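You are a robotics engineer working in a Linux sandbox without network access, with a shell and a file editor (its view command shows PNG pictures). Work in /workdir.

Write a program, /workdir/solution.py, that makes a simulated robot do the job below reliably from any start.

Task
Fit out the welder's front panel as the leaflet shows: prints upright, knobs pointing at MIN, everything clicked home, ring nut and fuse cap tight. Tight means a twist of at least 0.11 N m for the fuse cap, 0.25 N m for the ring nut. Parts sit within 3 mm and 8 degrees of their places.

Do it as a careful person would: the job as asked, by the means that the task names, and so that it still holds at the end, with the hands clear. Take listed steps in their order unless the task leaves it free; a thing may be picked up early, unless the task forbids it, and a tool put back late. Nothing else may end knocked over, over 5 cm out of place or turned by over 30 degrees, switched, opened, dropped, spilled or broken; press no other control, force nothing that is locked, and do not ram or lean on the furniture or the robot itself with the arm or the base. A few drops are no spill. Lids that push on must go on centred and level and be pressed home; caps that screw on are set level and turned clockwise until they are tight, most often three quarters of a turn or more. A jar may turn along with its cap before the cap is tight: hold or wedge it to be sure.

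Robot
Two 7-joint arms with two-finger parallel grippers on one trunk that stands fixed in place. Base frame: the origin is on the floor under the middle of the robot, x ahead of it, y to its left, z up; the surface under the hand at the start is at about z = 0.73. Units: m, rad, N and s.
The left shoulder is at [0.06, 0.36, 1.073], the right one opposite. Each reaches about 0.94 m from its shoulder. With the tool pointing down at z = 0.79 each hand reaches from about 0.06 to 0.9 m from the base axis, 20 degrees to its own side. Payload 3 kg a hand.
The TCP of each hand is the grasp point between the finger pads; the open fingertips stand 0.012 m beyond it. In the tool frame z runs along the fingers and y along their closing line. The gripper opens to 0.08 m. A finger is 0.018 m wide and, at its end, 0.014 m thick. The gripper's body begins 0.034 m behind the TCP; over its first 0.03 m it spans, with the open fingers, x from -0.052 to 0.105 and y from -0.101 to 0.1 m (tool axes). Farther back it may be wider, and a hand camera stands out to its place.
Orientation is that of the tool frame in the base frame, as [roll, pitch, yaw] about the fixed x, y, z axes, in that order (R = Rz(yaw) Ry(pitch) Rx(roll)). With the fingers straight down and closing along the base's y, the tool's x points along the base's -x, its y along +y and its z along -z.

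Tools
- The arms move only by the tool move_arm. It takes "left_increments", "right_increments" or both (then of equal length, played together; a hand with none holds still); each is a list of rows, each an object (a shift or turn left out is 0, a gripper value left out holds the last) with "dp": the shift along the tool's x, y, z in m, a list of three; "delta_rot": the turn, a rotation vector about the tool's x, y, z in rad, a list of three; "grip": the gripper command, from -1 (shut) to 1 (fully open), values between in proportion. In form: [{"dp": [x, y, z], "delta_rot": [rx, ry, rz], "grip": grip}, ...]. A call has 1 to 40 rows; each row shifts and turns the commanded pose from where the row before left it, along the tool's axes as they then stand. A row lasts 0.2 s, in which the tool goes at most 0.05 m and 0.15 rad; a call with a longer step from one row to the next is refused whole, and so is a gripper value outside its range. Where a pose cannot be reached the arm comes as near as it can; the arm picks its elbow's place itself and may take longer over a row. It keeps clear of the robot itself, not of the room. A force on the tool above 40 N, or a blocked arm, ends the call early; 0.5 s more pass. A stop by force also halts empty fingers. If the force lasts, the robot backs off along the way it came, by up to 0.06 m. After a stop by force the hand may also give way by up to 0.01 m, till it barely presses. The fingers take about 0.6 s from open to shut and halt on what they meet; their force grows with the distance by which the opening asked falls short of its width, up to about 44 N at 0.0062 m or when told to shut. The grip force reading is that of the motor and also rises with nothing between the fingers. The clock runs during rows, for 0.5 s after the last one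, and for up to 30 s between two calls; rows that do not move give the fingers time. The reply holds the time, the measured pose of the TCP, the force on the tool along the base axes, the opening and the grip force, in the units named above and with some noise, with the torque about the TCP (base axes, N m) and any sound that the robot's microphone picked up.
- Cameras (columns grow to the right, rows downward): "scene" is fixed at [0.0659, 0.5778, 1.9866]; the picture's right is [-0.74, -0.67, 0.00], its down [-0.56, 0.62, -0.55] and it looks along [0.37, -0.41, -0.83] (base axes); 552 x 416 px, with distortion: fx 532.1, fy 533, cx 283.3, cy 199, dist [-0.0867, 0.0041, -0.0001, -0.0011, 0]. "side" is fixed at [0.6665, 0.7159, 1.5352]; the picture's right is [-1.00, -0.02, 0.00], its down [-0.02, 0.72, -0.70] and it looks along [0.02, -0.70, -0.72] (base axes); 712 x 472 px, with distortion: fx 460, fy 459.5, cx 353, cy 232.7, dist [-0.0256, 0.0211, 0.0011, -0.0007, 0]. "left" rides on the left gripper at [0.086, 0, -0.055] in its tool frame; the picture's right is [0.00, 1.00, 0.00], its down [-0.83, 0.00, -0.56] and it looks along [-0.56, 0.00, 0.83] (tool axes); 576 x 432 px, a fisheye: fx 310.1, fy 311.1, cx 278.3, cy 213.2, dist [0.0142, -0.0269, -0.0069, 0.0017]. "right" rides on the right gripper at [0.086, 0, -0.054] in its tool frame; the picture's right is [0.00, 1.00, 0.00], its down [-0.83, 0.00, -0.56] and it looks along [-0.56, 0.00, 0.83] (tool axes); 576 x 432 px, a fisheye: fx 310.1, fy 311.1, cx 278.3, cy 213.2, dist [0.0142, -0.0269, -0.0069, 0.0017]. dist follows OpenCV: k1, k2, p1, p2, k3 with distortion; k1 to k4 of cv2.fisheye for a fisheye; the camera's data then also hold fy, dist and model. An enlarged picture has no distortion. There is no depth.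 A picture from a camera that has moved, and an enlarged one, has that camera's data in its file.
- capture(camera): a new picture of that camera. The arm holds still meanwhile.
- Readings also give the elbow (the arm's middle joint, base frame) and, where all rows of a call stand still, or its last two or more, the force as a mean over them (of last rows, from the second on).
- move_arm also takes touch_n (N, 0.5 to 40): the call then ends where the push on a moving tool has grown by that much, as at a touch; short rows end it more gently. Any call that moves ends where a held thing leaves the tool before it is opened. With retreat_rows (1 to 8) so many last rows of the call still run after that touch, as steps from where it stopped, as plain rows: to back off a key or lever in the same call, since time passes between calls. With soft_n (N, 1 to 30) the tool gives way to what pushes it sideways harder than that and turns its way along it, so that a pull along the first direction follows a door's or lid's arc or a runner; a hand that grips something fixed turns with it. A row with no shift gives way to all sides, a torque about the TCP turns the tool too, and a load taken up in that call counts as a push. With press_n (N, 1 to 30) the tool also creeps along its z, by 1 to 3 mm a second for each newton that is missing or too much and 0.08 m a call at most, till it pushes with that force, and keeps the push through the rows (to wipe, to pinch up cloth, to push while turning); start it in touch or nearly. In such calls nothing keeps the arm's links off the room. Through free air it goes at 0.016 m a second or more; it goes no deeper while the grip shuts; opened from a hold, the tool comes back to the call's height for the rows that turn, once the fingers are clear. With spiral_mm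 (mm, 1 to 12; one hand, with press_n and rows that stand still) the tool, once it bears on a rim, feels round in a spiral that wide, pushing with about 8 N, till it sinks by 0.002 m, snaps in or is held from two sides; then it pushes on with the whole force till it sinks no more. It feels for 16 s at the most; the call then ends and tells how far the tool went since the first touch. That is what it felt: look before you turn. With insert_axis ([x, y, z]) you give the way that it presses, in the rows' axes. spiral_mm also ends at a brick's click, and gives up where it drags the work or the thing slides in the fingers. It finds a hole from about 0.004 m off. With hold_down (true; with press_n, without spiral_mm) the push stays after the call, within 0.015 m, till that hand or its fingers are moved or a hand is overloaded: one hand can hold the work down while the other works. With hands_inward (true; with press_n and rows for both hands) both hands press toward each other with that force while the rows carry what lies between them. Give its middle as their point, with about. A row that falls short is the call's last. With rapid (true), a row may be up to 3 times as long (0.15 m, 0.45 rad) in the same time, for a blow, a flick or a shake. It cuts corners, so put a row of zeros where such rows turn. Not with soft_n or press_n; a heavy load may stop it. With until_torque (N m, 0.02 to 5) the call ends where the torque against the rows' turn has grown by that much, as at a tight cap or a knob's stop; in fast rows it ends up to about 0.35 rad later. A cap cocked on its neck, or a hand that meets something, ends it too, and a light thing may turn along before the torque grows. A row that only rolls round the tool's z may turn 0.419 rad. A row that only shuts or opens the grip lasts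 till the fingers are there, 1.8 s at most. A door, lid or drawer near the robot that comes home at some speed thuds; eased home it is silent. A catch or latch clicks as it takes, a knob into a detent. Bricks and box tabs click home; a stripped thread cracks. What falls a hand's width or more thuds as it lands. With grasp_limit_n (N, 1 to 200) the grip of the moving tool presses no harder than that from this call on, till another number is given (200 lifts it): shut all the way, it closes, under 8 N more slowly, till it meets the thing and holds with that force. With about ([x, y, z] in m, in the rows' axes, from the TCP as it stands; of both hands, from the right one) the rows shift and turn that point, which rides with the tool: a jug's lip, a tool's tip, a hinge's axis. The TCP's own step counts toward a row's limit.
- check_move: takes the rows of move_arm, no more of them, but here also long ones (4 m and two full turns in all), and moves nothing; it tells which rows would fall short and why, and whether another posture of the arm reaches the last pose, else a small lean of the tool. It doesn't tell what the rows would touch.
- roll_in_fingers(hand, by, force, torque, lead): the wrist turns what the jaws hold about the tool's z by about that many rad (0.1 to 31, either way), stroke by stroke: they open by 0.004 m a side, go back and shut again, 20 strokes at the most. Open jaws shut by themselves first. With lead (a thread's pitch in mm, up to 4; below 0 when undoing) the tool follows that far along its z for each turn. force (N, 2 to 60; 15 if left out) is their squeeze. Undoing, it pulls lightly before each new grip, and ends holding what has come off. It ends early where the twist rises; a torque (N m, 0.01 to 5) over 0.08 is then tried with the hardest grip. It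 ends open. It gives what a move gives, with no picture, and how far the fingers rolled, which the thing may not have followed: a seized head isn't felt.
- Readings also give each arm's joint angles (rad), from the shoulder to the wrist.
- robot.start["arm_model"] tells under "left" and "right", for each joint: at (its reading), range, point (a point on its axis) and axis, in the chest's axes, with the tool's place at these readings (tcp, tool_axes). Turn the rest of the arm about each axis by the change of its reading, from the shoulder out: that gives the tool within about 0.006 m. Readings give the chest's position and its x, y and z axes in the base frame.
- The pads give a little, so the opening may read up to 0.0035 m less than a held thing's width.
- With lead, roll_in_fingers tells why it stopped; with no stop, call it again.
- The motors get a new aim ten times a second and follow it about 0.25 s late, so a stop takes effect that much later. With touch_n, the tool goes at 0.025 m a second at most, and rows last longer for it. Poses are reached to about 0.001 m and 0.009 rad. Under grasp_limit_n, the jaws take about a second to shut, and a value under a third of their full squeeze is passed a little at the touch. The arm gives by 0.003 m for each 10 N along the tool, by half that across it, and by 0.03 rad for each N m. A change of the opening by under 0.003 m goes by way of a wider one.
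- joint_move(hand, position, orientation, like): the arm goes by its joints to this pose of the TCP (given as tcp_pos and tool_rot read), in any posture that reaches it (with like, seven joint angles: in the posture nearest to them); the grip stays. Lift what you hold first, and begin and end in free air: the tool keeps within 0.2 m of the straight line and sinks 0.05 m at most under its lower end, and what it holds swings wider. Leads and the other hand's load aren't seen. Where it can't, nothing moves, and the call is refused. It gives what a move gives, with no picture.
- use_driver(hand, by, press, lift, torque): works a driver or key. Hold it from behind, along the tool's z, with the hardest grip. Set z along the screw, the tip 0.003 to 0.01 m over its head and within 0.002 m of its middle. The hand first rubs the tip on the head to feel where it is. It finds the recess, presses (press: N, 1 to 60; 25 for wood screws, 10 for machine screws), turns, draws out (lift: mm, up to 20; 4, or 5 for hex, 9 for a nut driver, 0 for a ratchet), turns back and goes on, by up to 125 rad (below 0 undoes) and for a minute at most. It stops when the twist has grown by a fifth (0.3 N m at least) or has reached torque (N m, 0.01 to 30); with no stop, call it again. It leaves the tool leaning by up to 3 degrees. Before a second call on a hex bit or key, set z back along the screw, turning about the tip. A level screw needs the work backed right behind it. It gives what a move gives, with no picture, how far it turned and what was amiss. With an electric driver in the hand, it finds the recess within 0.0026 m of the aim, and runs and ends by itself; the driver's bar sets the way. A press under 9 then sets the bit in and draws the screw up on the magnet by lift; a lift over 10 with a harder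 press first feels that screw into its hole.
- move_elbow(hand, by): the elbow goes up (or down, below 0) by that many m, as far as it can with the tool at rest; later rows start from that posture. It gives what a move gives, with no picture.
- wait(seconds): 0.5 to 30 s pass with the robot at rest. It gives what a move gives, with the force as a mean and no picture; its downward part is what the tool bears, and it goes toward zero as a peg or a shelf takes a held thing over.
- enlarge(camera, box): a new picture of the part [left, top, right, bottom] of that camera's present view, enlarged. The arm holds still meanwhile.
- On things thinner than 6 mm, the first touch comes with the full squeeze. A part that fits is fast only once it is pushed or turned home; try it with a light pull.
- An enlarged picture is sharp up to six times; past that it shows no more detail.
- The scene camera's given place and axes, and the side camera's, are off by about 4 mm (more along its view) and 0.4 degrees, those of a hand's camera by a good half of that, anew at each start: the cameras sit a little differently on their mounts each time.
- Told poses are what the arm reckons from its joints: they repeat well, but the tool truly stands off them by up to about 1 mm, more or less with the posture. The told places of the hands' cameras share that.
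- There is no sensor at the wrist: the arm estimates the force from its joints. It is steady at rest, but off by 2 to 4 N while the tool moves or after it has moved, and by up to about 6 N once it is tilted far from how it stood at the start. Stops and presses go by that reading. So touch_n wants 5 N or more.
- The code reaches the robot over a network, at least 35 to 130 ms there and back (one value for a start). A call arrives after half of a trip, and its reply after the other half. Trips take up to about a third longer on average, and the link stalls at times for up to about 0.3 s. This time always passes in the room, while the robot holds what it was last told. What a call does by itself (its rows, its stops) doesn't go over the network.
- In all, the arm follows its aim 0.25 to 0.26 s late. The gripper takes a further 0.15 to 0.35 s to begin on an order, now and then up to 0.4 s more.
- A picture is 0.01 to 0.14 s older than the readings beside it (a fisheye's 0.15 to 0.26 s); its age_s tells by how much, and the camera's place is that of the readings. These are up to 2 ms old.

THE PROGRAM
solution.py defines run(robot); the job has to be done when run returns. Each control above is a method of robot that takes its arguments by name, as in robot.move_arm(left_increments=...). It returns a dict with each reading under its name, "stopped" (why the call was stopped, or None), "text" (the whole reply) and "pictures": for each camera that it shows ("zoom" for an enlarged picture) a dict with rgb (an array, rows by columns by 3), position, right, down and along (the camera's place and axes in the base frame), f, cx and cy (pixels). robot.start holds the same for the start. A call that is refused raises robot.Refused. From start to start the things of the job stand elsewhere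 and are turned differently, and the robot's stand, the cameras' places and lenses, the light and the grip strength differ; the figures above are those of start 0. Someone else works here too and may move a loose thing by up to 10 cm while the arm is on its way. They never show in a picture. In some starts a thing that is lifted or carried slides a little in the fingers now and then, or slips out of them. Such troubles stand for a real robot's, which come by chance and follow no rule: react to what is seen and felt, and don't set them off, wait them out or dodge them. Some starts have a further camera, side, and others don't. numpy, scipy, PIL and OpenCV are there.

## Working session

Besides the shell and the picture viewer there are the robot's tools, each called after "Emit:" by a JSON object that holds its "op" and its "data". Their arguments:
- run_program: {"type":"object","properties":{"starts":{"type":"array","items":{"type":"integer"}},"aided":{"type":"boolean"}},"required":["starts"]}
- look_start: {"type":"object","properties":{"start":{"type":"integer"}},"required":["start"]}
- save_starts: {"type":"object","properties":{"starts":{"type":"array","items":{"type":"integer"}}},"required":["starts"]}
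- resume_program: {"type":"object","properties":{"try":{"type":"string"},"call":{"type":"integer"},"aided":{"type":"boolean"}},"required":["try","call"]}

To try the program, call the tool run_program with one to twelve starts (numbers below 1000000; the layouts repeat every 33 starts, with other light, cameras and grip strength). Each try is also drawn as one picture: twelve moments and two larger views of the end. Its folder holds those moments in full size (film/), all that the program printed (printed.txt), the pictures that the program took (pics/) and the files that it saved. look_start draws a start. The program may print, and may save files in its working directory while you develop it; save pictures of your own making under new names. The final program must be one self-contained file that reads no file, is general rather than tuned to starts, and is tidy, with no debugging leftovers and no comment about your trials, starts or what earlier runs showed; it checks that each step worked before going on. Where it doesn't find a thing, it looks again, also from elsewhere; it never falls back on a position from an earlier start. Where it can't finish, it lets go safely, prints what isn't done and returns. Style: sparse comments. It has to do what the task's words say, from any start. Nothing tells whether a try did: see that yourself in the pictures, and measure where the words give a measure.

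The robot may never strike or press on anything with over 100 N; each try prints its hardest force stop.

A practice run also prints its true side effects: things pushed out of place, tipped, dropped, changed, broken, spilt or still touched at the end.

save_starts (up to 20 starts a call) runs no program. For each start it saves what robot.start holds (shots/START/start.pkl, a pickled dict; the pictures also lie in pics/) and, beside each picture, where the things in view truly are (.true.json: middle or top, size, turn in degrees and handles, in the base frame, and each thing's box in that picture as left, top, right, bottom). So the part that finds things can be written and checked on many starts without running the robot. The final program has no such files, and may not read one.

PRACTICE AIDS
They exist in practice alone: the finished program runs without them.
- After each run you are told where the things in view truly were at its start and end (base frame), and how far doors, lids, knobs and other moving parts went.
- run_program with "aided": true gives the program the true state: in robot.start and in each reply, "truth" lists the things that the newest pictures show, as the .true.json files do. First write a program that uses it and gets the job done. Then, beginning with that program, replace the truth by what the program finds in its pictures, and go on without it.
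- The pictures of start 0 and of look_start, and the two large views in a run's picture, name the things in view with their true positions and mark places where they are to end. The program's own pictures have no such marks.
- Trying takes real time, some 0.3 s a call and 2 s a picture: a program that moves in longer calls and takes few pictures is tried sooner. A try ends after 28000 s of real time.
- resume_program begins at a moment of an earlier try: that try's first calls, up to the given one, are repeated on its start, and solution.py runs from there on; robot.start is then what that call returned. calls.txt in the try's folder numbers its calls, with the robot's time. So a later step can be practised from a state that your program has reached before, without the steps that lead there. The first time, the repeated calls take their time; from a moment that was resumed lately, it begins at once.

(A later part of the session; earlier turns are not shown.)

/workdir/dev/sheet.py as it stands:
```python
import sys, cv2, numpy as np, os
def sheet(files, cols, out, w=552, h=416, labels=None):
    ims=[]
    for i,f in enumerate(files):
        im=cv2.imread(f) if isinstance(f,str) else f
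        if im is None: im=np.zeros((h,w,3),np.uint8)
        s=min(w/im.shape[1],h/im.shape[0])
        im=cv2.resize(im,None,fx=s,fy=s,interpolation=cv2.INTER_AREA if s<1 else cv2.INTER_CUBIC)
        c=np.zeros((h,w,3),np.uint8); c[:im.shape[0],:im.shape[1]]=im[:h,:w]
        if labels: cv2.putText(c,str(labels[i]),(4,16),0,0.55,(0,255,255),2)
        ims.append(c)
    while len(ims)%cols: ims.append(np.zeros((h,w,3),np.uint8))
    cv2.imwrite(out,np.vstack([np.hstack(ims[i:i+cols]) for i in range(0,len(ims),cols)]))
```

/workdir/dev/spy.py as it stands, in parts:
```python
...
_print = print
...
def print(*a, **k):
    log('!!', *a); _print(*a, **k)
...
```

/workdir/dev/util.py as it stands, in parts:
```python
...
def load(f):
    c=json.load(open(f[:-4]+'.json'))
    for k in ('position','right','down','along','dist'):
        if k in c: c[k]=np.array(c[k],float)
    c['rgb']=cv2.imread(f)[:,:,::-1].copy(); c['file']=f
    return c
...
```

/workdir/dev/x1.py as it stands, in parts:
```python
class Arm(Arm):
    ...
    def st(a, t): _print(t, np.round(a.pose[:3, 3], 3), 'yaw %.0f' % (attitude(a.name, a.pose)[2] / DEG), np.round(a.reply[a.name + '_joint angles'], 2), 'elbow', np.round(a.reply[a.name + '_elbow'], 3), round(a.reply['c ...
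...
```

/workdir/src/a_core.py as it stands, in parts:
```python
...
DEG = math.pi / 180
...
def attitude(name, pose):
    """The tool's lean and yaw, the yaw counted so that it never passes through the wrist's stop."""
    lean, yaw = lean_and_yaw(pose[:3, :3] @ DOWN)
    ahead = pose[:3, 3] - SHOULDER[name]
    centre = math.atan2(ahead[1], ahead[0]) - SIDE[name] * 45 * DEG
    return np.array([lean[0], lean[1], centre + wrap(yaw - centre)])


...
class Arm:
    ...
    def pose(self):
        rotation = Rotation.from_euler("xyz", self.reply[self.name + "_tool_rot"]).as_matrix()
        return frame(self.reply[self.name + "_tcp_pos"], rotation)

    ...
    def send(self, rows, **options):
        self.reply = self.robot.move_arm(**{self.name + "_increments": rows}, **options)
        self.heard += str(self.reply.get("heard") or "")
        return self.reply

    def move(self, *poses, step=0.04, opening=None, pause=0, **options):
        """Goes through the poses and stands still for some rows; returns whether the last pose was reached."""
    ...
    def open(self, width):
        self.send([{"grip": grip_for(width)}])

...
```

```bash
cd /workdir; cat src/e_find.py; cat dev/spy.py; cat dev/build.sh; cat dev/x0.py; cat dev/show.py
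```

```text
# ---------------------------------------------------------------- finding the parts

LOOK_MARGIN = 0.022


def standing_out(views, bench, region):
    """For each cell, how surely something stands there on the mat, a board or the panel."""
    ground = BENCH.points(0)[..., :2]
    reached = np.min([np.linalg.norm(ground - SHOULDER[name][:2], axis=-1) for name in HANDS], 0) < 0.95
    cells = np.argwhere(region & reached & (np.abs(ground[..., 1]) < 0.68) & bench.inside & ~bench.taken)
    where = tuple(cells.T)
    cluttered = grown(bench.foreign, 6 * MM) | grown(bench.jig, 3 * MM) & grown(~bench.panel, 8 * MM)
    kinds = np.where(cluttered, 2, bench.panel)[where]
    sure = np.zeros(BENCH.shape, np.float32)
    levels = np.array([9, 17, 25]) * MM
    total, weights = np.zeros((3, len(cells))), np.full((3, len(cells)), 0.1)
    for view in views:
        mat = likeness(view.tones, MAT, 0.12)
        board = likeness(view.tones, BOARD, 0.06) * (view.tones[..., 0] > -0.3)
        panel = np.maximum(likeness(view.tones, PANEL_FACE, 0.2), likeness(view.tones, (0, *NEUTRAL), 0.2))
        odd = 1 - np.minimum(2 * np.dstack([np.maximum(mat, board), panel]), 1)
        odd = np.dstack([odd[..., 0], np.maximum(odd[..., 1], view.changed), view.changed])
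        for i, level in enumerate(levels):
            points = BENCH.at(cells, level)
            points[:, 2] += bench.floor[where]
            rays = view.position - points
            steep = rays[:, 2] / np.linalg.norm(rays, axis=1)
            near = np.flatnonzero(steep > 0.65)
            columns, rows = np.round(view.project(points[near])).astype(int).T
            inside = (columns >= 0) & (columns < odd.shape[1]) & (rows >= 0) & (rows < odd.shape[0])
            near, rows, columns = near[inside], rows[inside], columns[inside]
            weight = steep[near] ** 4 * view.valid[rows, columns] * bench.in_sight(points[near], view.position)
            total[i, near] += weight * odd[rows, columns, kinds[near]]
            weights[i, near] += weight
    sure[where] = (total / weights).max(0)
    return sure


def sites_of(sure):
    """The middles of the things that stand out, the largest first."""
    solid_cells = opened(ndimage.binary_fill_holes(sure > 0.62), 6 * MM)
    depth = cv2.GaussianBlur(cv2.distanceTransform(np.uint8(solid_cells), cv2.DIST_L2, 5), (0, 0), 1)
    peaks = np.argwhere((depth == cv2.dilate(depth, disc_kernel(18 * MM))) & (depth > 1.0))
    sites = []
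    for cell in sorted(peaks, key=lambda c: -depth[tuple(c)]):
        if all(np.linalg.norm(cell - other) > 1.2 * depth[tuple(other)] + 4 for other in sites):
            sites.append(cell)
    return [BENCH.at(cell, 0)[:2] for cell in sites[:45]]


def best_views(views, point, bench, count):
    """Views that show the point well, from different sides."""
    ring = point + disc(0.03, 0, 8)
    worth = {}
    for view in views:
        ray = view.position - point
        shown = (view.resample(view.valid, ring[None])[1][0] & bench.in_sight(ring, view.position)).mean()
        if shown > 0.3:
            worth[view] = shown * ray[2] ** 2 / np.linalg.norm(ray) ** 4
    chosen = []
    while worth and len(chosen) < count:
        chosen.append(max(worth, key=worth.get))
        del worth[chosen[-1]]
    return chosen


def is_pocket(views, xy):
    """Whether the dark patch there has one outline on a board's top from all sides."""
    points = Grid((xy[0] - 0.032, xy[0] + 0.032), (xy[1] - 0.032, xy[1] + 0.032), MM).points(BOARD_Z)
    blobs = []
    for view in views:
        level, seen = view.resample(view.tones[..., 0], points)
        labels, _ = ndimage.label((level < 0.15) & seen)
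        middle = labels[24:40, 24:40]
        blobs.append(labels == np.bincount(middle[middle > 0], minlength=2)[1:].argmax() + 1)
    common = np.all(blobs, 0).sum()
    return len(views) > 2 and 0.5 * np.any(blobs, 0).sum() < common < 1800


class Guess:
    """A part in a pose, and how well some views bear that out."""

    def __init__(self, part, shape, pose, patches=None):
        self.part, self.shape, self.pose = part, shape, pose
        self.middle = apply(pose, shape.middle)
        self.views, self.credit = None, 8 if part.shape is FUSE else 1
        self.score, self.agreement, self.colour = 400, 0.6, 0.6
        if patches:
            self.score, self.agreement = total_score(patches, shape, pose), agreement(patches, shape, pose)
            score, area = np.mean([patch.colour_score(shape, pose) for patch in patches], 0)
            self.colour = (score + 4) / (area + 12)
        self.coloured = shape.colour not in ("black", "grey", "steel") and self.colour > 0.5
        self.upright = tilt_of(pose) < 0.01

    @property
    def worth(self):
        colour = max(self.colour, 0.3 if self.views else 0.01)
        return max(self.score, 1) * max(self.agreement, 0.01) * colour * self.credit * (1.5 if self.upright else 1)

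    def overlaps(self, other):
        return np.linalg.norm((self.middle - other.middle)[:2]) < 0.42 * (self.shape.radius + other.shape.radius)


def shows_colour(patches, shape, span=0.022):
    """Whether there is any of the shape's most telling material near the patches' middle."""
    half, span = patches[0].half, round(span / patches[0].cell)
    middle = slice(half - span, half + span)
    return max(np.maximum(p.evidence(shape.colour)[middle, middle], 0).sum() for p in patches) > 15


def upright_guesses(part, patches, xy, bench, fine=(1.5 * MM,), span=10 * MM):
    guesses = []
    around = bench.height(xy + disc(0.02, 0, 8)[:, :2])
    for floor in (TABLE_Z, BOARD_Z, PANEL_Z):
        if np.abs(around - floor).min() > 8 * MM:
            continue
        for shape in {part.shape, part.head} if floor == BOARD_Z else [part.shape]:
            pose = best_spin(patches, shape, search(patches, shape, xy, floor, False, span)[0])
            if agreement(patches, shape, pose) > 0.1:
                pose = refine(patches, shape, pose, freedoms_of(shape, pose, True), fine)
                guesses.append(Guess(part, shape, pose, patches))
    return guesses


def lying_guesses(part, patches, xy, bench, tries=1, fine=(2 * MM,), span=10 * MM):
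    shape, floor = part.shape, float(np.percentile(bench.height(xy + disc(0.012, 0, 7)[:, :2]), 30))
    starts = []
    for pose in search(patches, shape, xy, floor, True, span):
        if len(starts) < tries and all(np.trace(pose[:3, :3].T @ other[:3, :3]) < 2.5 for other in starts):
            starts.append(pose)
    return [free_guess(part, patches, pose, fine) for pose in starts]


def propped(guess, bench):
    """Whether anything next to the part could hold it up aslant."""
    lowest = apply(guess.pose, guess.shape.hull)[:, 2].min()
    ring = guess.middle + np.vstack([disc(2 * guess.shape.radius * share, 0) for share in (0.5, 0.85, 1.2)])
    return bench.height(ring).max() > lowest + 3.5 * MM or np.ptp(bench.height(ring[:20])) > 3 * MM


def can_rest(guess, bench):
    """Whether a pose that is not upright is one in which a part can lie."""
    tilt = tilt_of(guess.pose) / DEG
    return tilt > 6 and (60 < tilt < 120 or tilt > 168 or propped(guess, bench))


def free_guess(part, patches, pose, fine):
    shape = part.shape

    def sunk(trial):
        return 3 * (max(TABLE_Z - apply(trial, shape.hull)[:, 2].min(), 0) / MM) ** 2

    for step in fine:
        pose = best_spin(patches, shape, pose)
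        pose = refine(patches, shape, pose, freedoms_of(shape, pose, False), [step], sunk)
    return Guess(part, shape, pose, patches)


def share_out(guesses):
    """One guess for each part, no two in one place, that explain the most together."""
    places = []
    for guess in sorted((g for g in guesses if g.agreement > 0.15), key=lambda g: -g.worth):
        place = next((place for first, place in places if guess.overlaps(first)), None)
        if place is None:
            places.append((guess, place := {}))
        place.setdefault(guess.part, guess)
    parts = list(dict.fromkeys(part for _, place in places for part in place))
    gains = [[math.log1p(place[part].worth / 5) if part in place else 0 for _, place in places] for part in parts]
    pairs = zip(*linear_sum_assignment(np.reshape(gains, (len(parts), len(places))), maximize=True))
    return {parts[i]: places[j][1][parts[i]] for i, j in pairs if parts[i] in places[j][1]}


def guess_places(parts, views, bench, region):
    """Guesses where the parts are, from wide views."""
    sites, guesses = [], []
    for xy in sites_of(standing_out(views, bench, region)):
        point = np.r_[xy, bench.height(xy) + 14 * MM]
        best = best_views(views, point, bench, 4)
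        if best:
            patches = [Patch(view, frame(point), 0.055, 1.25 * MM, bench) for view in best]
            pocket = bench.height(xy, bench.boards) and is_pocket(best, xy)
            guesses += [guess for part in parts if shows_colour(patches, part.shape)
                        for guess in upright_guesses(part, patches, xy, bench) if guess.coloured or not pocket]
            sites += [] if pocket else [(xy, patches)]
    sure = [guess for guess in share_out(guesses).values() if guess.agreement > 0.4 and guess.colour > 0.5]
    sites = [site for site in sites
             if not any(g.coloured and np.linalg.norm(g.middle[:2] - site[0]) < g.shape.radius for g in sure)]
    for part in [part for part in parts if part not in [guess.part for guess in sure]]:
        for coloured in (True, False):
            found = [guess for xy, patches in sites if shows_colour(patches, part.shape) == coloured
                     for guess in lying_guesses(part, patches, xy, bench) if tilt_of(guess.pose) > 6 * DEG]
            guesses += found
            if any(guess.agreement > 0.5 and guess.coloured for guess in found):
                break
    return guesses


def fine_patches(parts, views, point, bench):
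    radii = [part.shape.radius for part in parts]
    cell = 0.25 * MM if min(radii) < 0.0165 else 0.45 * MM
    return [Patch(view, frame(point), max(radii) + LOOK_MARGIN, cell, bench) for view in views]


def fuse_guesses(part, views, xy, bench, loose):
    """The likeliest places round xy of a fuse that stands in a board's hole, or else is loose."""
    rotations = [np.eye(3)] + [yawed(a * DEG) @ turn([90 * DEG, 0, 0]) for a in range(0, 180, 10)] * loose
    shape, guesses = FUSE if loose else FUSE_IN_HOLE, []
    for floor in (TABLE_Z, BOARD_Z, PANEL_Z) if loose else (BOARD_Z,):
        plane = frame(np.r_[xy, floor + (3 if loose else 6) * MM])
        patches = [Patch(view, plane, 0.135, 0.4 * MM, bench if loose else None) for view in views]
        span = patches[0].half - 55
        places = np.dstack(np.indices((2 * span + 1,) * 2)[::-1] - span) * patches[0].cell + xy
        poses = [resting(shape, rotation, xy, floor) for rotation in rotations]
        scores = np.array([sum(patch.scores_around(shape, pose, span) for patch in patches) for pose in poses])
        scores[:, np.abs(bench.height(places) - floor) > 8 * MM] = -np.inf
        if not loose:
            bare = [cv2.blur(likeness(p.tones, BOARD, 0.12) * (p.tones[..., 0] > 0), (55, 55)) for p in patches]
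            scores[:, np.median(bare, 0)[55:-55, 55:-55] < 0.5] = -np.inf
        for _ in range(2 if loose else 3):
            which, row, column = np.unravel_index(scores.argmax(), scores.shape)
            if np.isfinite(scores[which, row, column]):
                pose = shifted(poses[which], np.r_[places[row, column] - xy, 0])
                fine = fine_patches([part], views, apply(pose, shape.middle), bench)
                guesses.append(free_guess(part, fine, pose, [MM]) if which else upright_guess(part, shape, fine, pose))
            scores[:, np.linalg.norm(places - places[row, column], axis=-1) < 0.018] = -np.inf
    return guesses


def in_place_guess(part, patches, bench):
    """The best pose of the part on its way into its own place."""
    shape, target = FUSE_IN_HOLDER if part.shape is FUSE else part.head, part.target(bench.pose)
    poses = [best_spin(patches, shape, raised(target, height)) for height in np.linspace(0, part.entry - part.seat, 6)]
    pose = max(poses, key=lambda pose: total_score(patches, shape, pose))
    pose = refine(patches, shape, pose, [np.eye(6)[2], *freedoms_of(shape, pose, True)], [1.5 * MM, 0.6 * MM],
                  lambda trial: 20 * max(np.abs(trial - pose)[:3, 3].max() / MM - 3, 0) ** 2)
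    return Guess(part, shape, pose, patches)


def close_guesses(parts, views, xy, bench, hints):
    """The best poses near xy for each of the parts, from enlarged views."""
    plane = frame(np.r_[xy, np.median(bench.height(xy + disc(0.012, 0, 7)[:, :2])) + 14 * MM])
    reach = max(part.shape.radius for part in parts) + LOOK_MARGIN + 0.01
    cell = 0.4 * MM if parts[0].shape is FUSE else MM
    coarse = [Patch(view, plane, reach, cell, bench) for view in views]
    fine = fine_patches(parts, views, plane[:3, 3], bench)
    guesses = [leaning_instead(upright_guess(part, rough.shape, fine, rough.pose), fine, bench)
               for part in parts for rough in upright_guesses(part, coarse, xy, bench)]
    guesses += [in_place_guess(part, fine, bench) for part in parts
                if np.linalg.norm(part.target(bench.pose)[:2, 3] - xy) < 0.015]
    best = max(guesses, key=lambda guess: guess.score, default=None)
    if not (best and min(best.agreement, best.colour) > 0.55 and (best.coloured or best.shape is FUSE_IN_HOLE)):
        for part in parts:
            rough = lying_guesses(part, coarse, xy, bench, 4)
            rough += [free_guess(part, coarse, pose, [2 * MM]) for pose in hints.get(part, [])]
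            rough.sort(key=lambda guess: -guess.score * (1 if can_rest(guess, bench) else 0.8))
            found = [free_guess(part, fine, guess.pose, (1.5 * MM, 0.6 * MM)) for guess in rough[:2]]
            guesses += [guess for guess in found if tilt_of(guess.pose) > 6 * DEG]
    guesses = [guess for guess in guesses if guess.agreement > (0.16 if guess.coloured else 0.3)
               and np.linalg.norm(guess.middle[:2] - xy) < 0.025]
    for guess in guesses:
        guess.views = views
        guess.credit *= 3 * (guess.score / max(other.score for other in guesses)) ** 6
        guess.credit *= 1 if guess.upright or can_rest(guess, bench) else 0.5
        if "ink" in guess.shape.materials:
            score, area = np.mean([patch.ink_score(guess.shape, guess.pose) for patch in fine], 0)
            guess.credit *= np.clip((score + 2) / (area + 2), 0.25, 1)
    return guesses


def upright_guess(part, shape, patches, pose):
    pose = best_spin(patches, shape, pose)
    return Guess(part, shape, refine(patches, shape, pose, freedoms_of(shape, pose, True), [0.7 * MM]), patches)


def leaning_instead(guess, patches, bench):
    """The guess, or a better one in which the part leans on an edge next to it."""
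    if guess.shape is not guess.part.shape or not propped(guess, bench):
        return guess
    leaning = free_guess(guess.part, patches, guess.pose, (2 * MM, 0.7 * MM))
    return leaning if tilt_of(leaning.pose) > 6 * DEG and leaning.score > 1.04 * guess.score else guess


# ---- development only
import time as _time, pickle as _pickle
DEBUG = {}
TRUTH = {}
_LOG = []
_T0 = _time.time()
_SPY = []
_print = print
np.set_printoptions(precision=4, suppress=True, linewidth=200)
def _fmt(a):
    if isinstance(a, np.ndarray): return '[' + ' '.join(f'{x:.1f}' if np.abs(a).max() > 1.3 or a.size > 3 or np.abs(a).max() < .3 and 0 else f'{x:.4g}' for x in np.round(a.ravel(), 4)) + ']'
    if isinstance(a, (list, tuple)): return '[' + ', '.join(map(_fmt, a)) + ']'
    if isinstance(a, float): return f'{a:.4g}'
    return str(a)
def log(*a):
    _LOG.append(f'#{_SPY[0].n if _SPY else 0} ' + ' '.join(map(_fmt, a)))
    try: open('log.txt', 'a').write(_LOG[-1] + '\n') if _SPY else None
    except Exception: pass
def print(*a, **k):
    log('!!', *a); _print(*a, **k)
def _truth(part):
    return TRUTH.get('panel fuse' if part.name == 'fuse' else part.name)
def describe(g):
    t = _truth(g.part); s = f'{g.agreement * 100:.0f}/{g.colour * 100:.0f}/w{g.worth:.0f}'
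    tl = tilt_of(g.pose) / DEG
    m = apply(g.pose, g.part.shape.middle)
    if t is None: return s + f'@{m[0]:.3f},{m[1]:.3f}' + (f',T{tl:.0f}' if tl > .5 else '')
    e = (m - t['centre']) * 1000
    s += f' e{e[0]:.1f},{e[1]:.1f}' + (f',z{e[2]:.1f}' if abs(e[2]) > 1 else '') if np.linalg.norm(e) < 20 else f' FAR@{m[0]:.3f},{m[1]:.3f}'
    if tl > .5 or t['tilt']: s += f" T{tl:.0f}/{t['tilt']}"
    elif g.shape.turned: s += f" y{wrap(lean_and_yaw(g.pose[:3, :3])[1] - t['yaw'] * DEG) / DEG:.1f}"
    return s
def truth_in_hand(part, pose):
    t = _truth(part)
    if t is None: return ''
    return (np.array(t['centre']) - apply(pose, part.shape.middle)) * 1000, 'tilt', t['tilt'], 'yaw', t['yaw']
class Spy:
    def __init__(s, robot):
        s.r, s.n, s.start, s.Refused, s.pics = robot, 0, robot.start, robot.Refused, []
        _SPY.append(s); s.take(robot.start); s.last = robot.start
    def take(s, r):
        for t in r.get('truth') or []: TRUTH[t['name']] = t
    def __getattr__(s, name):
        f = getattr(s.r, name)
        def call(**k):
            r = f(**k); s.n += 1
            if name in ('capture', 'enlarge'):
                s.take(r); h = k['camera']
                if h in HANDS:
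                    a = s.job.arms[h]
                    s.pics.append(dict(n=s.n, hand=h, kind=name, pose=a.pose, opening=a.opening, correction=a.correction.copy(), tones=list(a.mat_tones)[-40:], truth={t['name']: t for t in r.get('truth') or []}))
            elif name != 'check_move':
                s.last = r
                if r.get('heard') and 'spiral_mm' not in k or r['stopped'] and 'spiral_mm' not in k and name == 'move_arm': log('  .', name, r.get('heard'), r['stopped'], [np.round(r[h + '_tcp_pos'], 3).tolist() for h in HANDS if h + '_increments' in k])
            return r
        return call
    def finish(s):
        job = s.job
        try:
            _pickle.dump(dict(pics=s.pics, panel=job.panel, panels=job.panels, bench={k: (v.astype(np.float16) if k == 'floor' and 0 else v) for k, v in vars(job.bench).items()}), open('data.pkl', 'wb'))
        except Exception as e: _print('dump', e)
        _print(f"calls {s.n} clock {s.last['clock']:.0f} real {_time.time() - _T0:.0f}")
#!/bin/bash
# build.sh [final]
cd /workdir
if [ "$1" = final ]; then cat src/*.py | grep -v '#DEV' | python3 -c "
import sys; s=sys.stdin.read(); print(s.replace('    job = Job(robot)\n        job.run()','    Job(robot).run()'),end='')" > solution.py
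else cat src/*.py dev/spy.py $2 > solution.py; fi
python3 -m py_compile solution.py && wc -l solution.py

class Arm(Arm):
    def __init__(self, robot, name):
        self.robot, self.name, self.heard = robot, name, ''
        self.reply = robot.move_arm(**{name + '_increments': [{}]})
    def st(a, t): _print(t, np.round(a.pose[:3, 3], 3), 'yaw %.0f' % (attitude(a.name, a.pose)[2] / DEG), np.round(a.reply[a.name + '_joint angles'], 2), 'elbow', np.round(a.reply[a.name + '_elbow'], 3), round(a.reply['clock'], 1), (a.reply['stopped'] or '')[20:60])
import sys,re,glob
# show.py run [regex] : lines round troubles
for d in sorted(glob.glob(f'/workdir/runs/{sys.argv[1]}*')):
    L=open(d+'/log.txt').read().splitlines(); print('==',d.split('/')[-1])
    short=lambda l: re.sub(r'stopped in row (\d+) \((\w+) hand\): ',r'row\1 ',l).replace('the force on the tool changed by as much as was asked; the commanded pose now lies on the row\'s line, as far along as the tool got','touch').replace(' or is held from two sides; the commanded pose is now the measured one','').replace('; the commanded pose is now the measured one','')
    W=int(sys.argv[4]) if len(sys.argv)>4 else 230
    if len(sys.argv)>3:
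        for l in L:
            if int(sys.argv[2])<=int(l.split()[0][1:])<=int(sys.argv[3]): print(short(l)[:W])
    else:
        for l in L:
            if re.search(sys.argv[2],l): print(short(l)[:W])
```

```bash
cd /workdir; python3 dev/show.py 016_start88 'bush|connector|insert|mounted|nut' | cut -c1-220 | head -60; python3 - <<'E'
import json,glob,numpy as np
P=[]
for s in range(33):
    fs=glob.glob(f'/workdir/shots/{s}/pics/*scene*.true.json')
    if not fs: continue
    T=json.load(open(fs[0]))
    T=T if isinstance(T,list) else T.get('things') or list(T.values())[0]
    for t in T:
        c=t.get('centre') or t.get('middle')
        if c is not None and any(k in t['name'] for k in ('meter','rocker','lens','bush','connector','nut','fuse','terminal','knob')): P.append((s,t['name'],*c))
a=np.array([p[2:] for p in P]); print(len(a), a.min(0), a.max(0))
d=np.hypot(a[:,0]-.06,np.abs(a[:,1])-.36); print(np.percentile(d,[0,1,5,50,95,100]))
for i in np.argsort(d)[:6]: print(P[i])
E
```

```text
== 016_start88
#83 insert [2.0 -0.5 0.4] snap None 48.2 [2.2, 0.5, 1.8]
#86 mounted 84/94/w1351 e-0.6,0.9 y0.8 dz -0.2 yaw -0.3
#110 insert [-0.8567 0.1216 0.1429] snap None 48.2 [2, 0.4, 1.7]
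#113 mounted 65/94/w816 e-0.5,-0.2 y-0.0 dz -0.3 yaw -0.2
#139 insert [-0.1889 -0.1785 -0.2571] snap None 24.1 [-0.4, -1.1, 1.8]
#142 mounted 59/80/w349 e-0.7,0.2 y0.0 dz 0.2 yaw -0.1
#183 insert [-0.5931 -0.0786 0.0429] snap None 24.1 [0.5, 1.4, 2.7]
#186 mounted 79/89/w693 e0.1,0.0 y-0.6 dz -0.1 yaw -0.7
#209 insert [-0.089 0.2217 -0.8766] snap None 16.0 [0.9, 1, 1]
#212 mounted 68/85/w183 e0.3,-0.1,z1.4 dz 1.7 yaw 0.0
#235 insert [0.5068 1.022 -0.7766] snap None 16.0 [-0.1, -0.6, 0.2]
#238 mounted 52/77/w98 e0.0,-0.4,z1.9 dz 2.2 yaw 0.0
#242 inspect insulating bush right 2 [insulating bush:98/97/w4087 e0.8,0.2]
#243 plan insulating bush right final 0.4 pitch 0 at [0.0 0.0 28.0] w 38 open 50 rel 50 goal [0.7004 -0.1022 0.766] tilt 0
#256 in hand insulating bush [[-0.5108 -0.6328 0.7997], tilt, 1, yaw, -6]
#261 insert [1.0 6.7 5.3]  None 37.2 [0.2, 1.1, 0.5]
#267 insert [1.0 6.3 4.6]  None 37.2 [2, -0.5, 1]
#274 !! the insulating bush does not go in
#278 inspect insulating bush right 2 [insulating bush:99/98/w4560 e0.5,-0.4]
#279 plan insulating bush right final 0.4 pitch 0 at [0.0 0.0 28.0] w 38 open 50 rel 50 goal [0.7004 -0.1022 0.766] tilt 0
#292 in hand insulating bush [[0.2745 -0.2908 -0], tilt, 0, yaw, 2]
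#297 insert [0.2429 -1.026 0.2234]  None 37.0 [-1.7, -0.1, 1.1]
#300 mounted 99/98/w1352 e0.0,-1.1 dz 1.2 yaw 0.0
#304 inspect torch connector right 2 [torch connector:43/44/w562 e-0.2,0.4 y-5.6, torch connector:43/42/w309 e-0.8,0.1,z4.5 T169/0, torch connector:42/42/w297 e-0.7,0.2,z4.6 T172/0]
#305 plan torch connector right final 0.3 pitch 0 at [0.0 0.0 36.0] w 26 open 38 rel 38 goal [0.7004 -0.1022 0.77] tilt 0
#318 in hand torch connector [[-0.2992 -0.2633 -0.6005], tilt, 0, yaw, -87]
#323 insert [-3.0 -1.7 0.8]  None 25.8 [2.2, 1.5, 1.1]
#326 mounted 84/88/w1029 e2.2,-0.6,z-1.2 y2.1 dz -0.9 yaw 6.9
#332 inspect ring nut right 3 [ring nut:94/93/w8392 e0.8,0.2, ring nut:85/85/w2263 e-0.9,1.1 T38/0, fuse cap:97/97/w20 FAR@0.852,-0.355 T137/0]
#333 plan ring nut right stage 2.6 pitch 10 at [0.0 0.0 18.0] w 52 open 64 rel 64 goal [0.4493 -0.0007 0.7322] tilt 5
#351 inspect ring nut right 3 [ring nut:98/97/w9580 e0.8,0.0, fuse cap:83/82/w1 FAR@0.459,-0.013 T112/0, fuse cap:84/83/w1 FAR@0.455,-0.015 T71/0]
#352 plan ring nut right final 0.5 pitch 0 at [0.0 0.0 20.0] w 51 open 63 rel 64 goal [0.7004 -0.1022 0.7793] tilt 0
#365 in hand ring nut [[0.1229 0.3166 0.4996], tilt, 1, yaw, -55]
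#370 insert [-0.4571 0.074 0.3234]  None 51.5 [0.5, 0.6, -0.6]
#375 mounted 19/19/w21 e0.5,-1.6,z1.1 dz -3.9 yaw 0.0
#404 insert [-1.101 -0.6342 -0.8766]  None 5.3 [1.9, 1.8, 0.4]
#407 mounted 60/55/w138 e-3.0,-4.1,z-3.5 dz -3.3 yaw 0.0
#431 insert [-0.6014 0.3658 -1.177]  None 22.1 [0.2, 0, 0.5]
#436 mounted 7/-5/w0 e0.6,0.0 y0.1 dz -2.2 yaw -7.1
#459 insert [0.2244 0.574 -1.056] snap None 31.4 [-0.8, -2.1, -0.7]
#462 mounted 92/94/w1218 e-0.6,2.4,z1.5 dz 0.8 yaw 0.0
#482 insert [0.6 -0.4 -2.2] snap None 31.4 [-0.4, -0.9, -0.1]
#485 mounted 48/94/w381 e-0.2,0.2 dz -1.4 yaw 0.0
#554 insert [1.1 -0.2 -2.3] snap None 23.2 [1.5, -1.3, -0.1]
#557 mounted 48/34/w87 e-0.6,0.9 y3.8 dz -0.1 yaw -0.3
#581 insert [0.1 0.0 -2.3] snap None 23.2 [0.2, 0.3, 1.4]
#584 mounted 44/95/w230 e0.2,0.4 y-2.1 dz 0.8 yaw -2.2
494 [ 0.386 -0.652  0.738] [0.949 0.517 0.765]
[0.33520143 0.36174664 0.40116555 0.55820068 0.82757538 0.88900225]
(8, 'amp meter', 0.386, 0.282, 0.742)
(32, 'ready lens', 0.4, -0.382, 0.745)
(13, 'insulating bush', 0.399, -0.277, 0.741)
(32, 'amp meter', 0.405, 0.44, 0.742)
(11, 'amp meter', 0.39, 0.225, 0.742)
(26, 'volt meter', 0.422, 0.37, 0.742)
```

```bash
cd /workdir; sed -n '250,275p' runs/016_start88/calls.txt | cut -c1-260; python3 dev/show.py 016_start88 243 300 330; python3 dev/show.py 016_start79 'bush|insert' | cut -c1-200 | tail -22
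```

```text
250 446.1 s move_arm
251 447.7 s move_arm
252 449.1 s move_arm
253 452.4 s move_arm
254 453.2 s move_arm
255 453.9 s move_arm
256 454.0 s enlarge
257 455.6 s move_arm
258 456.4 s move_arm
259 457.1 s move_arm
260 466.3 s move_arm
261 467.0 s move_arm
262 468.2 s move_arm
263 469.2 s move_arm
264 469.9 s move_arm
265 470.7 s move_arm
266 481.8 s move_arm
267 482.6 s move_arm
268 483.8 s move_arm
269 484.7 s move_arm
270 487.7 s move_arm
271 489.5 s move_arm
272 490.3 s move_arm
273 491.5 s move_arm
274 493.2 s move_arm
275 497.0 s move_arm
== 016_start88
#243 plan insulating bush right final 0.4 pitch 0 at [0.0 0.0 28.0] w 38 open 50 rel 50 goal [0.7004 -0.1022 0.766] tilt 0
#245 last look 99/98/w1588 e0.8,0.2 bare 0.00 there 1.00 alone [0.322 -0.4302 0]
#251 grip 37.2 of 38.0 [0.7, 1.4, 0.4]
#256 in hand insulating bush [[-0.5108 -0.6328 0.7997], tilt, 1, yaw, -6]
#261 insert [1.0 6.7 5.3]  None 37.2 [0.2, 1.1, 0.5]
#267 insert [1.0 6.3 4.6]  None 37.2 [2, -0.5, 1]
#271   . move_arm None row5 touch [[0.451, -0.001, 0.76]]
#272 put down [0.7 -1.1 2.0] None
#274 !! the insulating bush does not go in
#278 inspect insulating bush right 2 [insulating bush:99/98/w4560 e0.5,-0.4]
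#279 plan insulating bush right final 0.4 pitch 0 at [0.0 0.0 28.0] w 38 open 50 rel 50 goal [0.7004 -0.1022 0.766] tilt 0
#281 last look 98/98/w1562 e0.5,-0.4 bare 0.00 there 0.99 alone [0.0469 0.402 0]
#287 grip 37.8 of 38.0 [2.3, 0.9, 1.5]
#292 in hand insulating bush [[0.2745 -0.2908 -0], tilt, 0, yaw, 2]
#297 insert [0.2429 -1.026 0.2234]  None 37.0 [-1.7, -0.1, 1.1]
#300 mounted 99/98/w1352 e0.0,-1.1 dz 1.2 yaw 0.0
#107 insert [0.1914 -0.2252 0.168] snap None 28.9 [0.3, 0.7, 0.8]
#155 insert [1.6 0.7 0.5] snap None 24.1 [-0.3, -0.1, 1.2]
#183 insert [1.176 0.5748 0.5874] snap None 24.1 [1.3, 0, 1.5]
#250 insert [0.9458 0.8337 0.1245] snap None 15.5 [-1.4, -1.7, -1]
#277 insert [0.9391 0.8337 0.2245] snap None 15.5 [2.7, 0.8, -0.7]
#286 inspect insulating bush left 2 [insulating bush:99/99/w4475 e-1.1,-1.9]
#289 plan insulating bush left final 0.4 pitch 0 at [0.0 0.0 28.0] w 38 open 50 rel 50 goal [0.5998 -0.0033 0.7658] tilt 0
#301 in hand insulating bush [[-0.6 2.3 -0.9], tilt, 1, yaw, 46]
#305 insert [1.8 -5.7 8.2]  None 37.7 [1.3, 1.3, 1.2]
#311 insert [1.4 -4.8 9.6]  None 37.4 [1.7, 1, 1.9]
#318 !! the insulating bush does not go in
#322 inspect insulating bush left 2 [insulating bush:97/96/w4291 e0.1,-1.2]
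#323 plan insulating bush left final 0.4 pitch 0 at [0.0 0.0 28.0] w 38 open 50 rel 50 goal [0.5998 -0.0033 0.7658] tilt 0
#334 in hand insulating bush [[0.2 1.4 -0.4], tilt, 0, yaw, 46]
#339 insert [-0.315 -0.5091 0.468]  None 37.7 [0.9, -0.1, -0.4]
#369 insert [-3.9 1.2 1.3]  None 25.5 [3.4, 1.6, -0.4]
#397 insert [-0.2 -1.9 -0.6]  None 50.0 [0.1, 1.5, 1.2]
#433 insert [-0.5 -1.4 -3.3]  None 5.6 [1.5, 3.6, 1.1]
#458 insert [0.7386 0.5429 -1.276]  None 22.2 [0.9, 0.2, 0.2]
#484 insert [0.2 0.8 -1.6] snap None 30.7 [-0.5, 0.9, -0.5]
#509 insert [-0.3 1.6 -0.3] snap None 30.7 [2.9, 2.6, 1.3]
#538 insert [0.1914 0.4828 -1.032] snap None 23.3 [0.9, 1.1, -0.3]
```

```bash
cd /workdir; cat dev/off.py; grep -h "insert" runs/01[0-6]*/log.txt | wc -l; for r in runs/01[3-6]*; do grep -A3 "in hand insulating" $r/log.txt | grep -E "insert|in hand" | sed "s|^|${r#runs/} |" | cut -c1-130; done
```

```text
import sys,glob,json,pickle,os
import numpy as np,cv2
cv2.setNumThreads(1)
sys.path.insert(0,'/workdir/dev')
from sheet import sheet
for f in sorted(glob.glob('/workdir/src/*.py')): exec(compile(open(f).read(),f,'exec'))
exec(open('/workdir/dev/spy.py').read()); print=_print
np.set_printoptions(precision=3,suppress=True,linewidth=170)
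def loadpic(f):
    c=json.load(open(f[:-4]+'.json')); c['rgb']=cv2.imread(f)[:,:,::-1].copy(); return c
def files(run): return sorted(glob.glob(f'/workdir/runs/{run}/pics/*.png'),key=lambda f:int(f.split('/')[-1].split('_')[0]))
MOUNT=frame([0.086,0,-0.0545],np.array([[0,1,0],[-0.8277,0,-0.5612],[-0.5612,0,0.8277]]).T)
class Fake:
    def __init__(s,name): s.name=name; s.correction=np.zeros(6); s.opening=.08; s.mat_tones=[]
def survey(start):
    run=f'011_start{start}'; log=pickle.load(open(f'/workdir/runs/{run}/log.pkl','rb'))
    fs=[f for f in files(run) if not f.split('/')[-1].startswith('000')]
    V=[];truth={}; arms={h:Fake(h) for h in HANDS}
    for f,r in zip(fs,log):
        h=f.split('_')[-1][:-4]; a=arms[h]
        p=loadpic(f); a.pose=camera_frame(p)@inverse(MOUNT)
        V.append(View(p,a)); truth.update({t['name']:t for t in r['truth']})
    return V,truth
STARTS=[33,35,37,38,39,50,51,52,53,57,59,60]
def save(im,f='a.png'): cv2.imwrite('/workdir/view/'+f,np.ascontiguousarray(im[...,::-1]) if im.ndim==3 else im)
def up(im): return np.ascontiguousarray(im[::-1,::-1])
def tile(ims,cols):
    h=max(i.shape[0] for i in ims); w=max(i.shape[1] for i in ims); out=[]
    for i in ims:
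        if i.ndim==2: i=np.dstack([i]*3)
        c=np.zeros((h,w,3),np.uint8); c[:i.shape[0],:i.shape[1]]=i; out.append(c)
    while len(out)%cols: out.append(np.zeros((h,w,3),np.uint8))
    return np.vstack([np.hstack(out[i:i+cols]) for i in range(0,len(out),cols)])
HE0={'right':np.array([1.65,-3.15,-0.39,-1.61,1.36,-2.65])/1000,'left':np.array([1.12,-0.52,-5.34,-2.14,-1.06,0.71])/1000}
def mkview(f,h,opening=.08,he=None,hues=None):
    a=Fake(h); p=loadpic(f); a.pose=camera_frame(p)@inverse(MOUNT); a.opening=opening
    if he is not None: a.correction=he
    if hues is not None: a.mat_hues=list(hues)
    return View(p,a)
def overlay(v,shape,pose,size=300,rad=None,g=.7):
    c=apply(pose,shape.middle); d=v.position-c; d/=np.linalg.norm(d); x=np.cross(v.pose[:3,1],d); x/=np.linalg.norm(x)
    plane=frame(c,np.column_stack([x,np.cross(d,x),d])); rad=rad or shape.radius*1.35
    p=Patch(v,plane,rad,rad*2/size); off=(np.indices(p.seen.shape)[::-1]-p.half)*p.cell
    im,ok=v.resample(v.rgb,apply(plane,np.dstack([*off,0*off[0]]))); im=(255*(im/255.)**g).astype(np.uint8); im[~ok,0]=np.minimum(im[~ok,0].astype(int)+40,255)
    L=p.render(shape,pose); e=(L!=np.roll(L,1,0))|(L!=np.roll(L,1,1)); im[e]=(255,0,255); return im[:size,:size][:,::-1].copy()
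def label(im,t,y=14): im=np.ascontiguousarray(im); cv2.putText(im,t,(3,y),0,.45,(255,255,0),1,cv2.LINE_AA); return im
PARTS={p.name:p for p in leaflet_steps()}; PARTS['panel fuse']=PARTS['fuse']
def truepose(t): return frame([*t['centre'][:2],t['foot_top_z'][0]],yawed(t['yaw']*DEG))
class Run:
    def __init__(s,run):
        s.dir=glob.glob(f'/workdir/runs/{run}*')[0]; d=pickle.load(open(s.dir+'/data.pkl','rb')); s.__dict__.update(d)
        fs=[f for f in files(s.dir.split('/')[-1]) if not f.split('/')[-1].startswith('000')]
        assert len(fs)==len(s.pics),(len(fs),len(s.pics))
        s.by={p['n']:dict(p,file=f) for p,f in zip(s.pics,fs)}
        s.B=Bench.__new__(Bench); s.B.pose=s.panel; s.B.taken=np.zeros(BENCH.shape,bool); s.B.__dict__.update(d['bench'])
    def view(s,n):
        p=s.by[n]; a=Fake(p['hand']); a.pose=p['pose']; a.opening=p['opening']; a.correction=p['correction']; a.mat_tones=list(p['tones']) if 'tones' in p else [np.r_[4.45,p['hues']]]*9
        return View(loadpic(p['file']),a)
    def before(s,n,k): return [m for m in s.by if m<=n][-k:]
    def im(s,n,size=380,g=.7): return label(cv2.resize((255*(cv2.imread(s.by[n]['file'])[...,::-1]/255.)**g).astype(np.uint8),(size,size),interpolation=cv2.INTER_AREA),str(n))
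260
014_start34 #231 in hand insulating bush [[-1.6 2.2 -0.2], tilt, 0, yaw, -172]
014_start34 #236 insert [-0.2413 -0.1984 -0.3997] None  or is held from two sides; the commanded pose is now the measured one 38.2
014_start37 #339 in hand insulating bush [[0.4126 0.2313 -1], tilt, 0, yaw, 173]
014_start37 #344 insert [-0.255 -1.105 0.7282] None  or is held from two sides; the commanded pose is now the measured one 36.7 [-
014_start39 #323 in hand insulating bush [[-0.1 -1.9 1.1], tilt, 0, yaw, 168]
014_start39 #328 insert [0.6 6.3 6.5] None  or is held from two sides; the commanded pose is now the measured one 37.4 [0.3, -0.6,
014_start39 #334 insert [1.1 5.6 5.2] None  or is held from two sides; the commanded pose is now the measured one 37.3 [0.8, -0.3,
014_start39 #359 in hand insulating bush [[0.3668 -0.9616 -0.8006], tilt, 1, yaw, 177]
014_start39 #363 insert [0.7493 1.298 0.6229] None None 37.0 [1.5, -5.1, 1]
014_start53 #302 in hand insulating bush [[-0.7572 -0.9462 0.1999], tilt, 1, yaw, -137]
014_start53 #307 insert [-0.4912 0.5679 -0.5213] None  or is held from two sides; the commanded pose is now the measured one 37.1 
016_start66 #281 in hand insulating bush [[0.2212 -0.0716 0.2], tilt, 0, yaw, 159]
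016_start66 #283 insert [-0.6358 -0.7485 0.4806]  None 37.7 [1.8, 4.1, 3.9]
016_start70 #323 in hand insulating bush [[-0.9657 -0.8028 -0.7004], tilt, 1, yaw, 174]
016_start70 #327 insert [-0.8325 0.169 0.146]  None 36.7 [0, 0.6, 7.7]
016_start75 #338 in hand insulating bush [[0.3256 -0.2819 0.0993], tilt, 0, yaw, 166]
016_start75 #342 insert [-0.2227 0.518 0.0069]  None 37.4 [-9.1, -5.9, 11.7]
016_start76 #298 in hand insulating bush [[0.3211 0.2285 0.3], tilt, 1, yaw, 78]
016_start76 #303 insert [-1.044 0.9602 -1.194]  None 37.1 [1.6, -2.7, 0]
016_start79 #301 in hand insulating bush [[-0.6 2.3 -0.9], tilt, 1, yaw, 46]
016_start79 #305 insert [1.8 -5.7 8.2]  None 37.7 [1.3, 1.3, 1.2]
016_start79 #311 insert [1.4 -4.8 9.6]  None 37.4 [1.7, 1, 1.9]
016_start79 #334 in hand insulating bush [[0.2 1.4 -0.4], tilt, 0, yaw, 46]
016_start79 #339 insert [-0.315 -0.5091 0.468]  None 37.7 [0.9, -0.1, -0.4]
016_start80 #289 in hand insulating bush [[0.001 -0.4011 -1], tilt, 0, yaw, 31]
016_start80 #294 insert [0.4523 -0.2732 -0.0045]  None 36.8 [-0.4, -1.1, 0.4]
016_start81 #276 in hand insulating bush [[0.299 -0.6994 0.6997], tilt, 0, yaw, -165]
016_start81 #280 insert [-0.1094 -0.3272 0.4091]  None 37.2 [-2.2, -0.2, 9.4]
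016_start82 #264 in hand insulating bush [[0.1833 1.033 0.7995], tilt, 0, yaw, 111]
016_start82 #269 insert [-1.179 0.4822 -0.9137]  None 37.1 [1, -0.8, -0.9]
016_start83 #335 in hand insulating bush [[-1.4 1.5 -0.1], tilt, 0, yaw, -83]
016_start83 #340 insert [-0.5558 -1.272 0.3258]  None 37.8 [0.7, 0.4, 0.3]
016_start84 #263 in hand insulating bush [[0.099 -0.652 -0.5001], tilt, 0, yaw, 127]
016_start84 #267 insert [-1.169 -0.1874 0.5311]  None 37.8 [2.7, 6, 9.7]
016_start87 #258 in hand insulating bush [[0.4138 -0.7603 -0.2077], tilt, 0, yaw, -96]
016_start87 #263 insert [-0.6959 -0.7824 0.5575]  None 37.6 [-1.5, 0, -1.8]
016_start88 #256 in hand insulating bush [[-0.5108 -0.6328 0.7997], tilt, 1, yaw, -6]
016_start88 #261 insert [1.0 6.7 5.3]  None 37.2 [0.2, 1.1, 0.5]
016_start88 #267 insert [1.0 6.3 4.6]  None 37.2 [2, -0.5, 1]
016_start88 #292 in hand insulating bush [[0.2745 -0.2908 -0], tilt, 0, yaw, 2]
016_start88 #297 insert [0.2429 -1.026 0.2234]  None 37.0 [-1.7, -0.1, 1.1]
```

```bash
cd /workdir; cat dev/x0.py - > dev/x1.py <<'E'

def run(robot):
    a = Arm(robot, 'right'); a.st('start')
    def tr(t):
        r = robot.enlarge(camera='right', box=[190, 150, 370, 330])
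        b = [x for x in r['truth'] if 'bush' in x['name']]
        _print(t, np.round(a.pose[:3, 3] * 1000, 1), np.round(attitude('right', a.pose) / DEG, 1), a.reply['right_force'], a.reply['right_moment'], [(x['centre'], x['tilt']) for x in b])
    tr('above')
    p = a.pose
    r = a.send([{}] * 10, spiral_mm=3, insert_axis=[0, 0, 1], press_n=12); _print(r['text'][:900]); tr('spiral')
    a.open(0.05); tr('open')
    a.move(p); tr('up')
E
dev/build.sh dev dev/x1.py
```

```text
2107 solution.py
```

Emit:
{"op": "resume_program", "data": {"try": "016_start88", "call": 259, "aided": true}}

```text
start 88: the program ran to its end; ended at 467 s after 8 calls; force stops 0; side effects: none; picture: runs/019_start88/film.png
truly, at the start (base frame, m): insulating bush middle [0.546, -0.466, 0.741], turned -67.0 degrees; torch connector middle [0.623, -0.303, 0.748], turned 33.0 degrees; panel fuse middle [0.719, -0.327, 0.75], turned -85.0 degrees; volt meter middle [0.589, 0.004, 0.742], turned -23.0 degrees; amp meter middle [0.517, 0.103, 0.742], turned 118.0 degrees; gas rocker middle [0.573, -0.073, 0.745], turned -166.0 degrees; power rocker middle [0.842, 0.387, 0.745], turned 169.0 degrees; voltage knob middle [0.691, 0.105, 0.743], turned -3.0 degrees; speed knob middle [0.704, 0.212, 0.763], turned -110.0 degrees; ready lens middle [0.754, -0.503, 0.745], turned 45.0 degrees; overheat lens middle [0.566, -0.366, 0.745], turned 151.0 degrees; minus terminal middle [0.899, 0.37, 0.745], turned -154.0 degrees; plus terminal middle [0.56, 0.251, 0.745], turned -140.0 degrees; ring nut middle [0.86, -0.347, 0.765], turned -85.0 degrees; fuse cap middle [0.728, -0.434, 0.765], turned -85.0 degrees; control parts board middle [0.761, 0.219, 0.742],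 turned -95.0 degrees
truly, at the end (base frame, m): insulating bush middle [0.7, -0.101, 0.777], turned -3.0 degrees; torch connector middle [0.623, -0.303, 0.748], turned 33.0 degrees; panel fuse middle [0.719, -0.327, 0.75], turned -85.0 degrees; volt meter middle [0.826, 0.018, 0.766], turned -91.0 degrees; amp meter middle [0.826, -0.052, 0.766], turned -90.0 degrees; gas rocker middle [0.826, -0.118, 0.769], turned -90.0 degrees; power rocker middle [0.826, -0.17, 0.769], turned -90.0 degrees; voltage knob middle [0.691, 0.105, 0.743], turned -3.0 degrees; speed knob middle [0.704, 0.212, 0.763], turned -110.0 degrees; ready lens middle [0.776, -0.118, 0.769], turned 76.0 degrees; overheat lens middle [0.776, -0.17, 0.769], turned -179.0 degrees; minus terminal middle [0.899, 0.37, 0.745], turned -154.0 degrees; plus terminal middle [0.56, 0.251, 0.745], turned -140.0 degrees; ring nut middle [0.86, -0.347, 0.765], turned -85.0 degrees; fuse cap middle [0.728, -0.434, 0.765], turned -85.0 degrees; torch parts board middle [0.798, -0.352, 0.742], turned -85.0 degrees
start [ 0.7   -0.102  0.813] yaw 70 [ 0.22  0.78  0.19  1.61 -0.2   0.77 -0.73] elbow [ 0.33  -0.284  1.241] 457.9 
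above [ 700.2 -102.2  812.7] [-0.1 -0.  70.4] [0.9, 0.1, 1.6] [-0.11, 0.02, 0.15] [([0.7, -0.103, 0.797], 0)]
clock: 464.3
left_tcp_pos: [0.3302, 0.3603, 1.0501]
left_tool_rot: [3.142, 0.003, 3.14]
left_force: [0.7, -1.6, -1.3]
left_mean force: [0.77, -1.37, -1.62]
left_moment: [0.29, -0.13, 0.09]
left_opening: 0.0364
left_grip_force: 0.2
left_joint angles: [-0.101, -0.935, 0.096, 2.896, 0.084, 1.18, -0.077]
left_elbow: [-0.144, 0.3309, 1.3259]
right_tcp_pos: [0.7012, -0.0963, 0.7988]
right_tool_rot: [-3.126, -0.026, -1.918]
right_force: [1.2, 0.6, 1.0]
right_mean force: [1.17, 1.31, 8.34]
right_moment: [0.02, 0.06, 0.36]
right_opening: 0.0372
right_grip_force: 20.0
right_joint angles: [0.253, 0.815, 0.166, 1.585, -0.218, 0.764, -0.696]
right_elbow: [0.3331, -0.275, 1.2299]
right joints allow a turn about the tool's z of: [3.316, -3.316]
the right tool went since the first touch: [0.0003, 0.0046, -0.0076]
chest position: [0.0, 0.0, 1.073]
chest axes: [[1.0, 0.0, 0.0], [0.0, 1.0, 0.0], [0.0, 0.0,
spiral [701.2 -96.3 798.8] [-1.7 -0.3 70.1] [1.2, 0.6, 1.0] [0.02, 0.06, 0.36] [([0.7, -0.1, 0.784], 20)]
open [701.2 -96.3 798.7] [-1.6 -0.4 70.1] [1.3, 1.0, 0.1] [-0.15, 0.01, 0.29] [([0.7, -0.101, 0.777], 0)]
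up [ 700.6 -102.2  813.2] [-0.4 -0.1 70.2] [0.6, 0.8, -0.7] [0.07, 0.0, 0.18] [([0.7, -0.101, 0.777], 0)]
```

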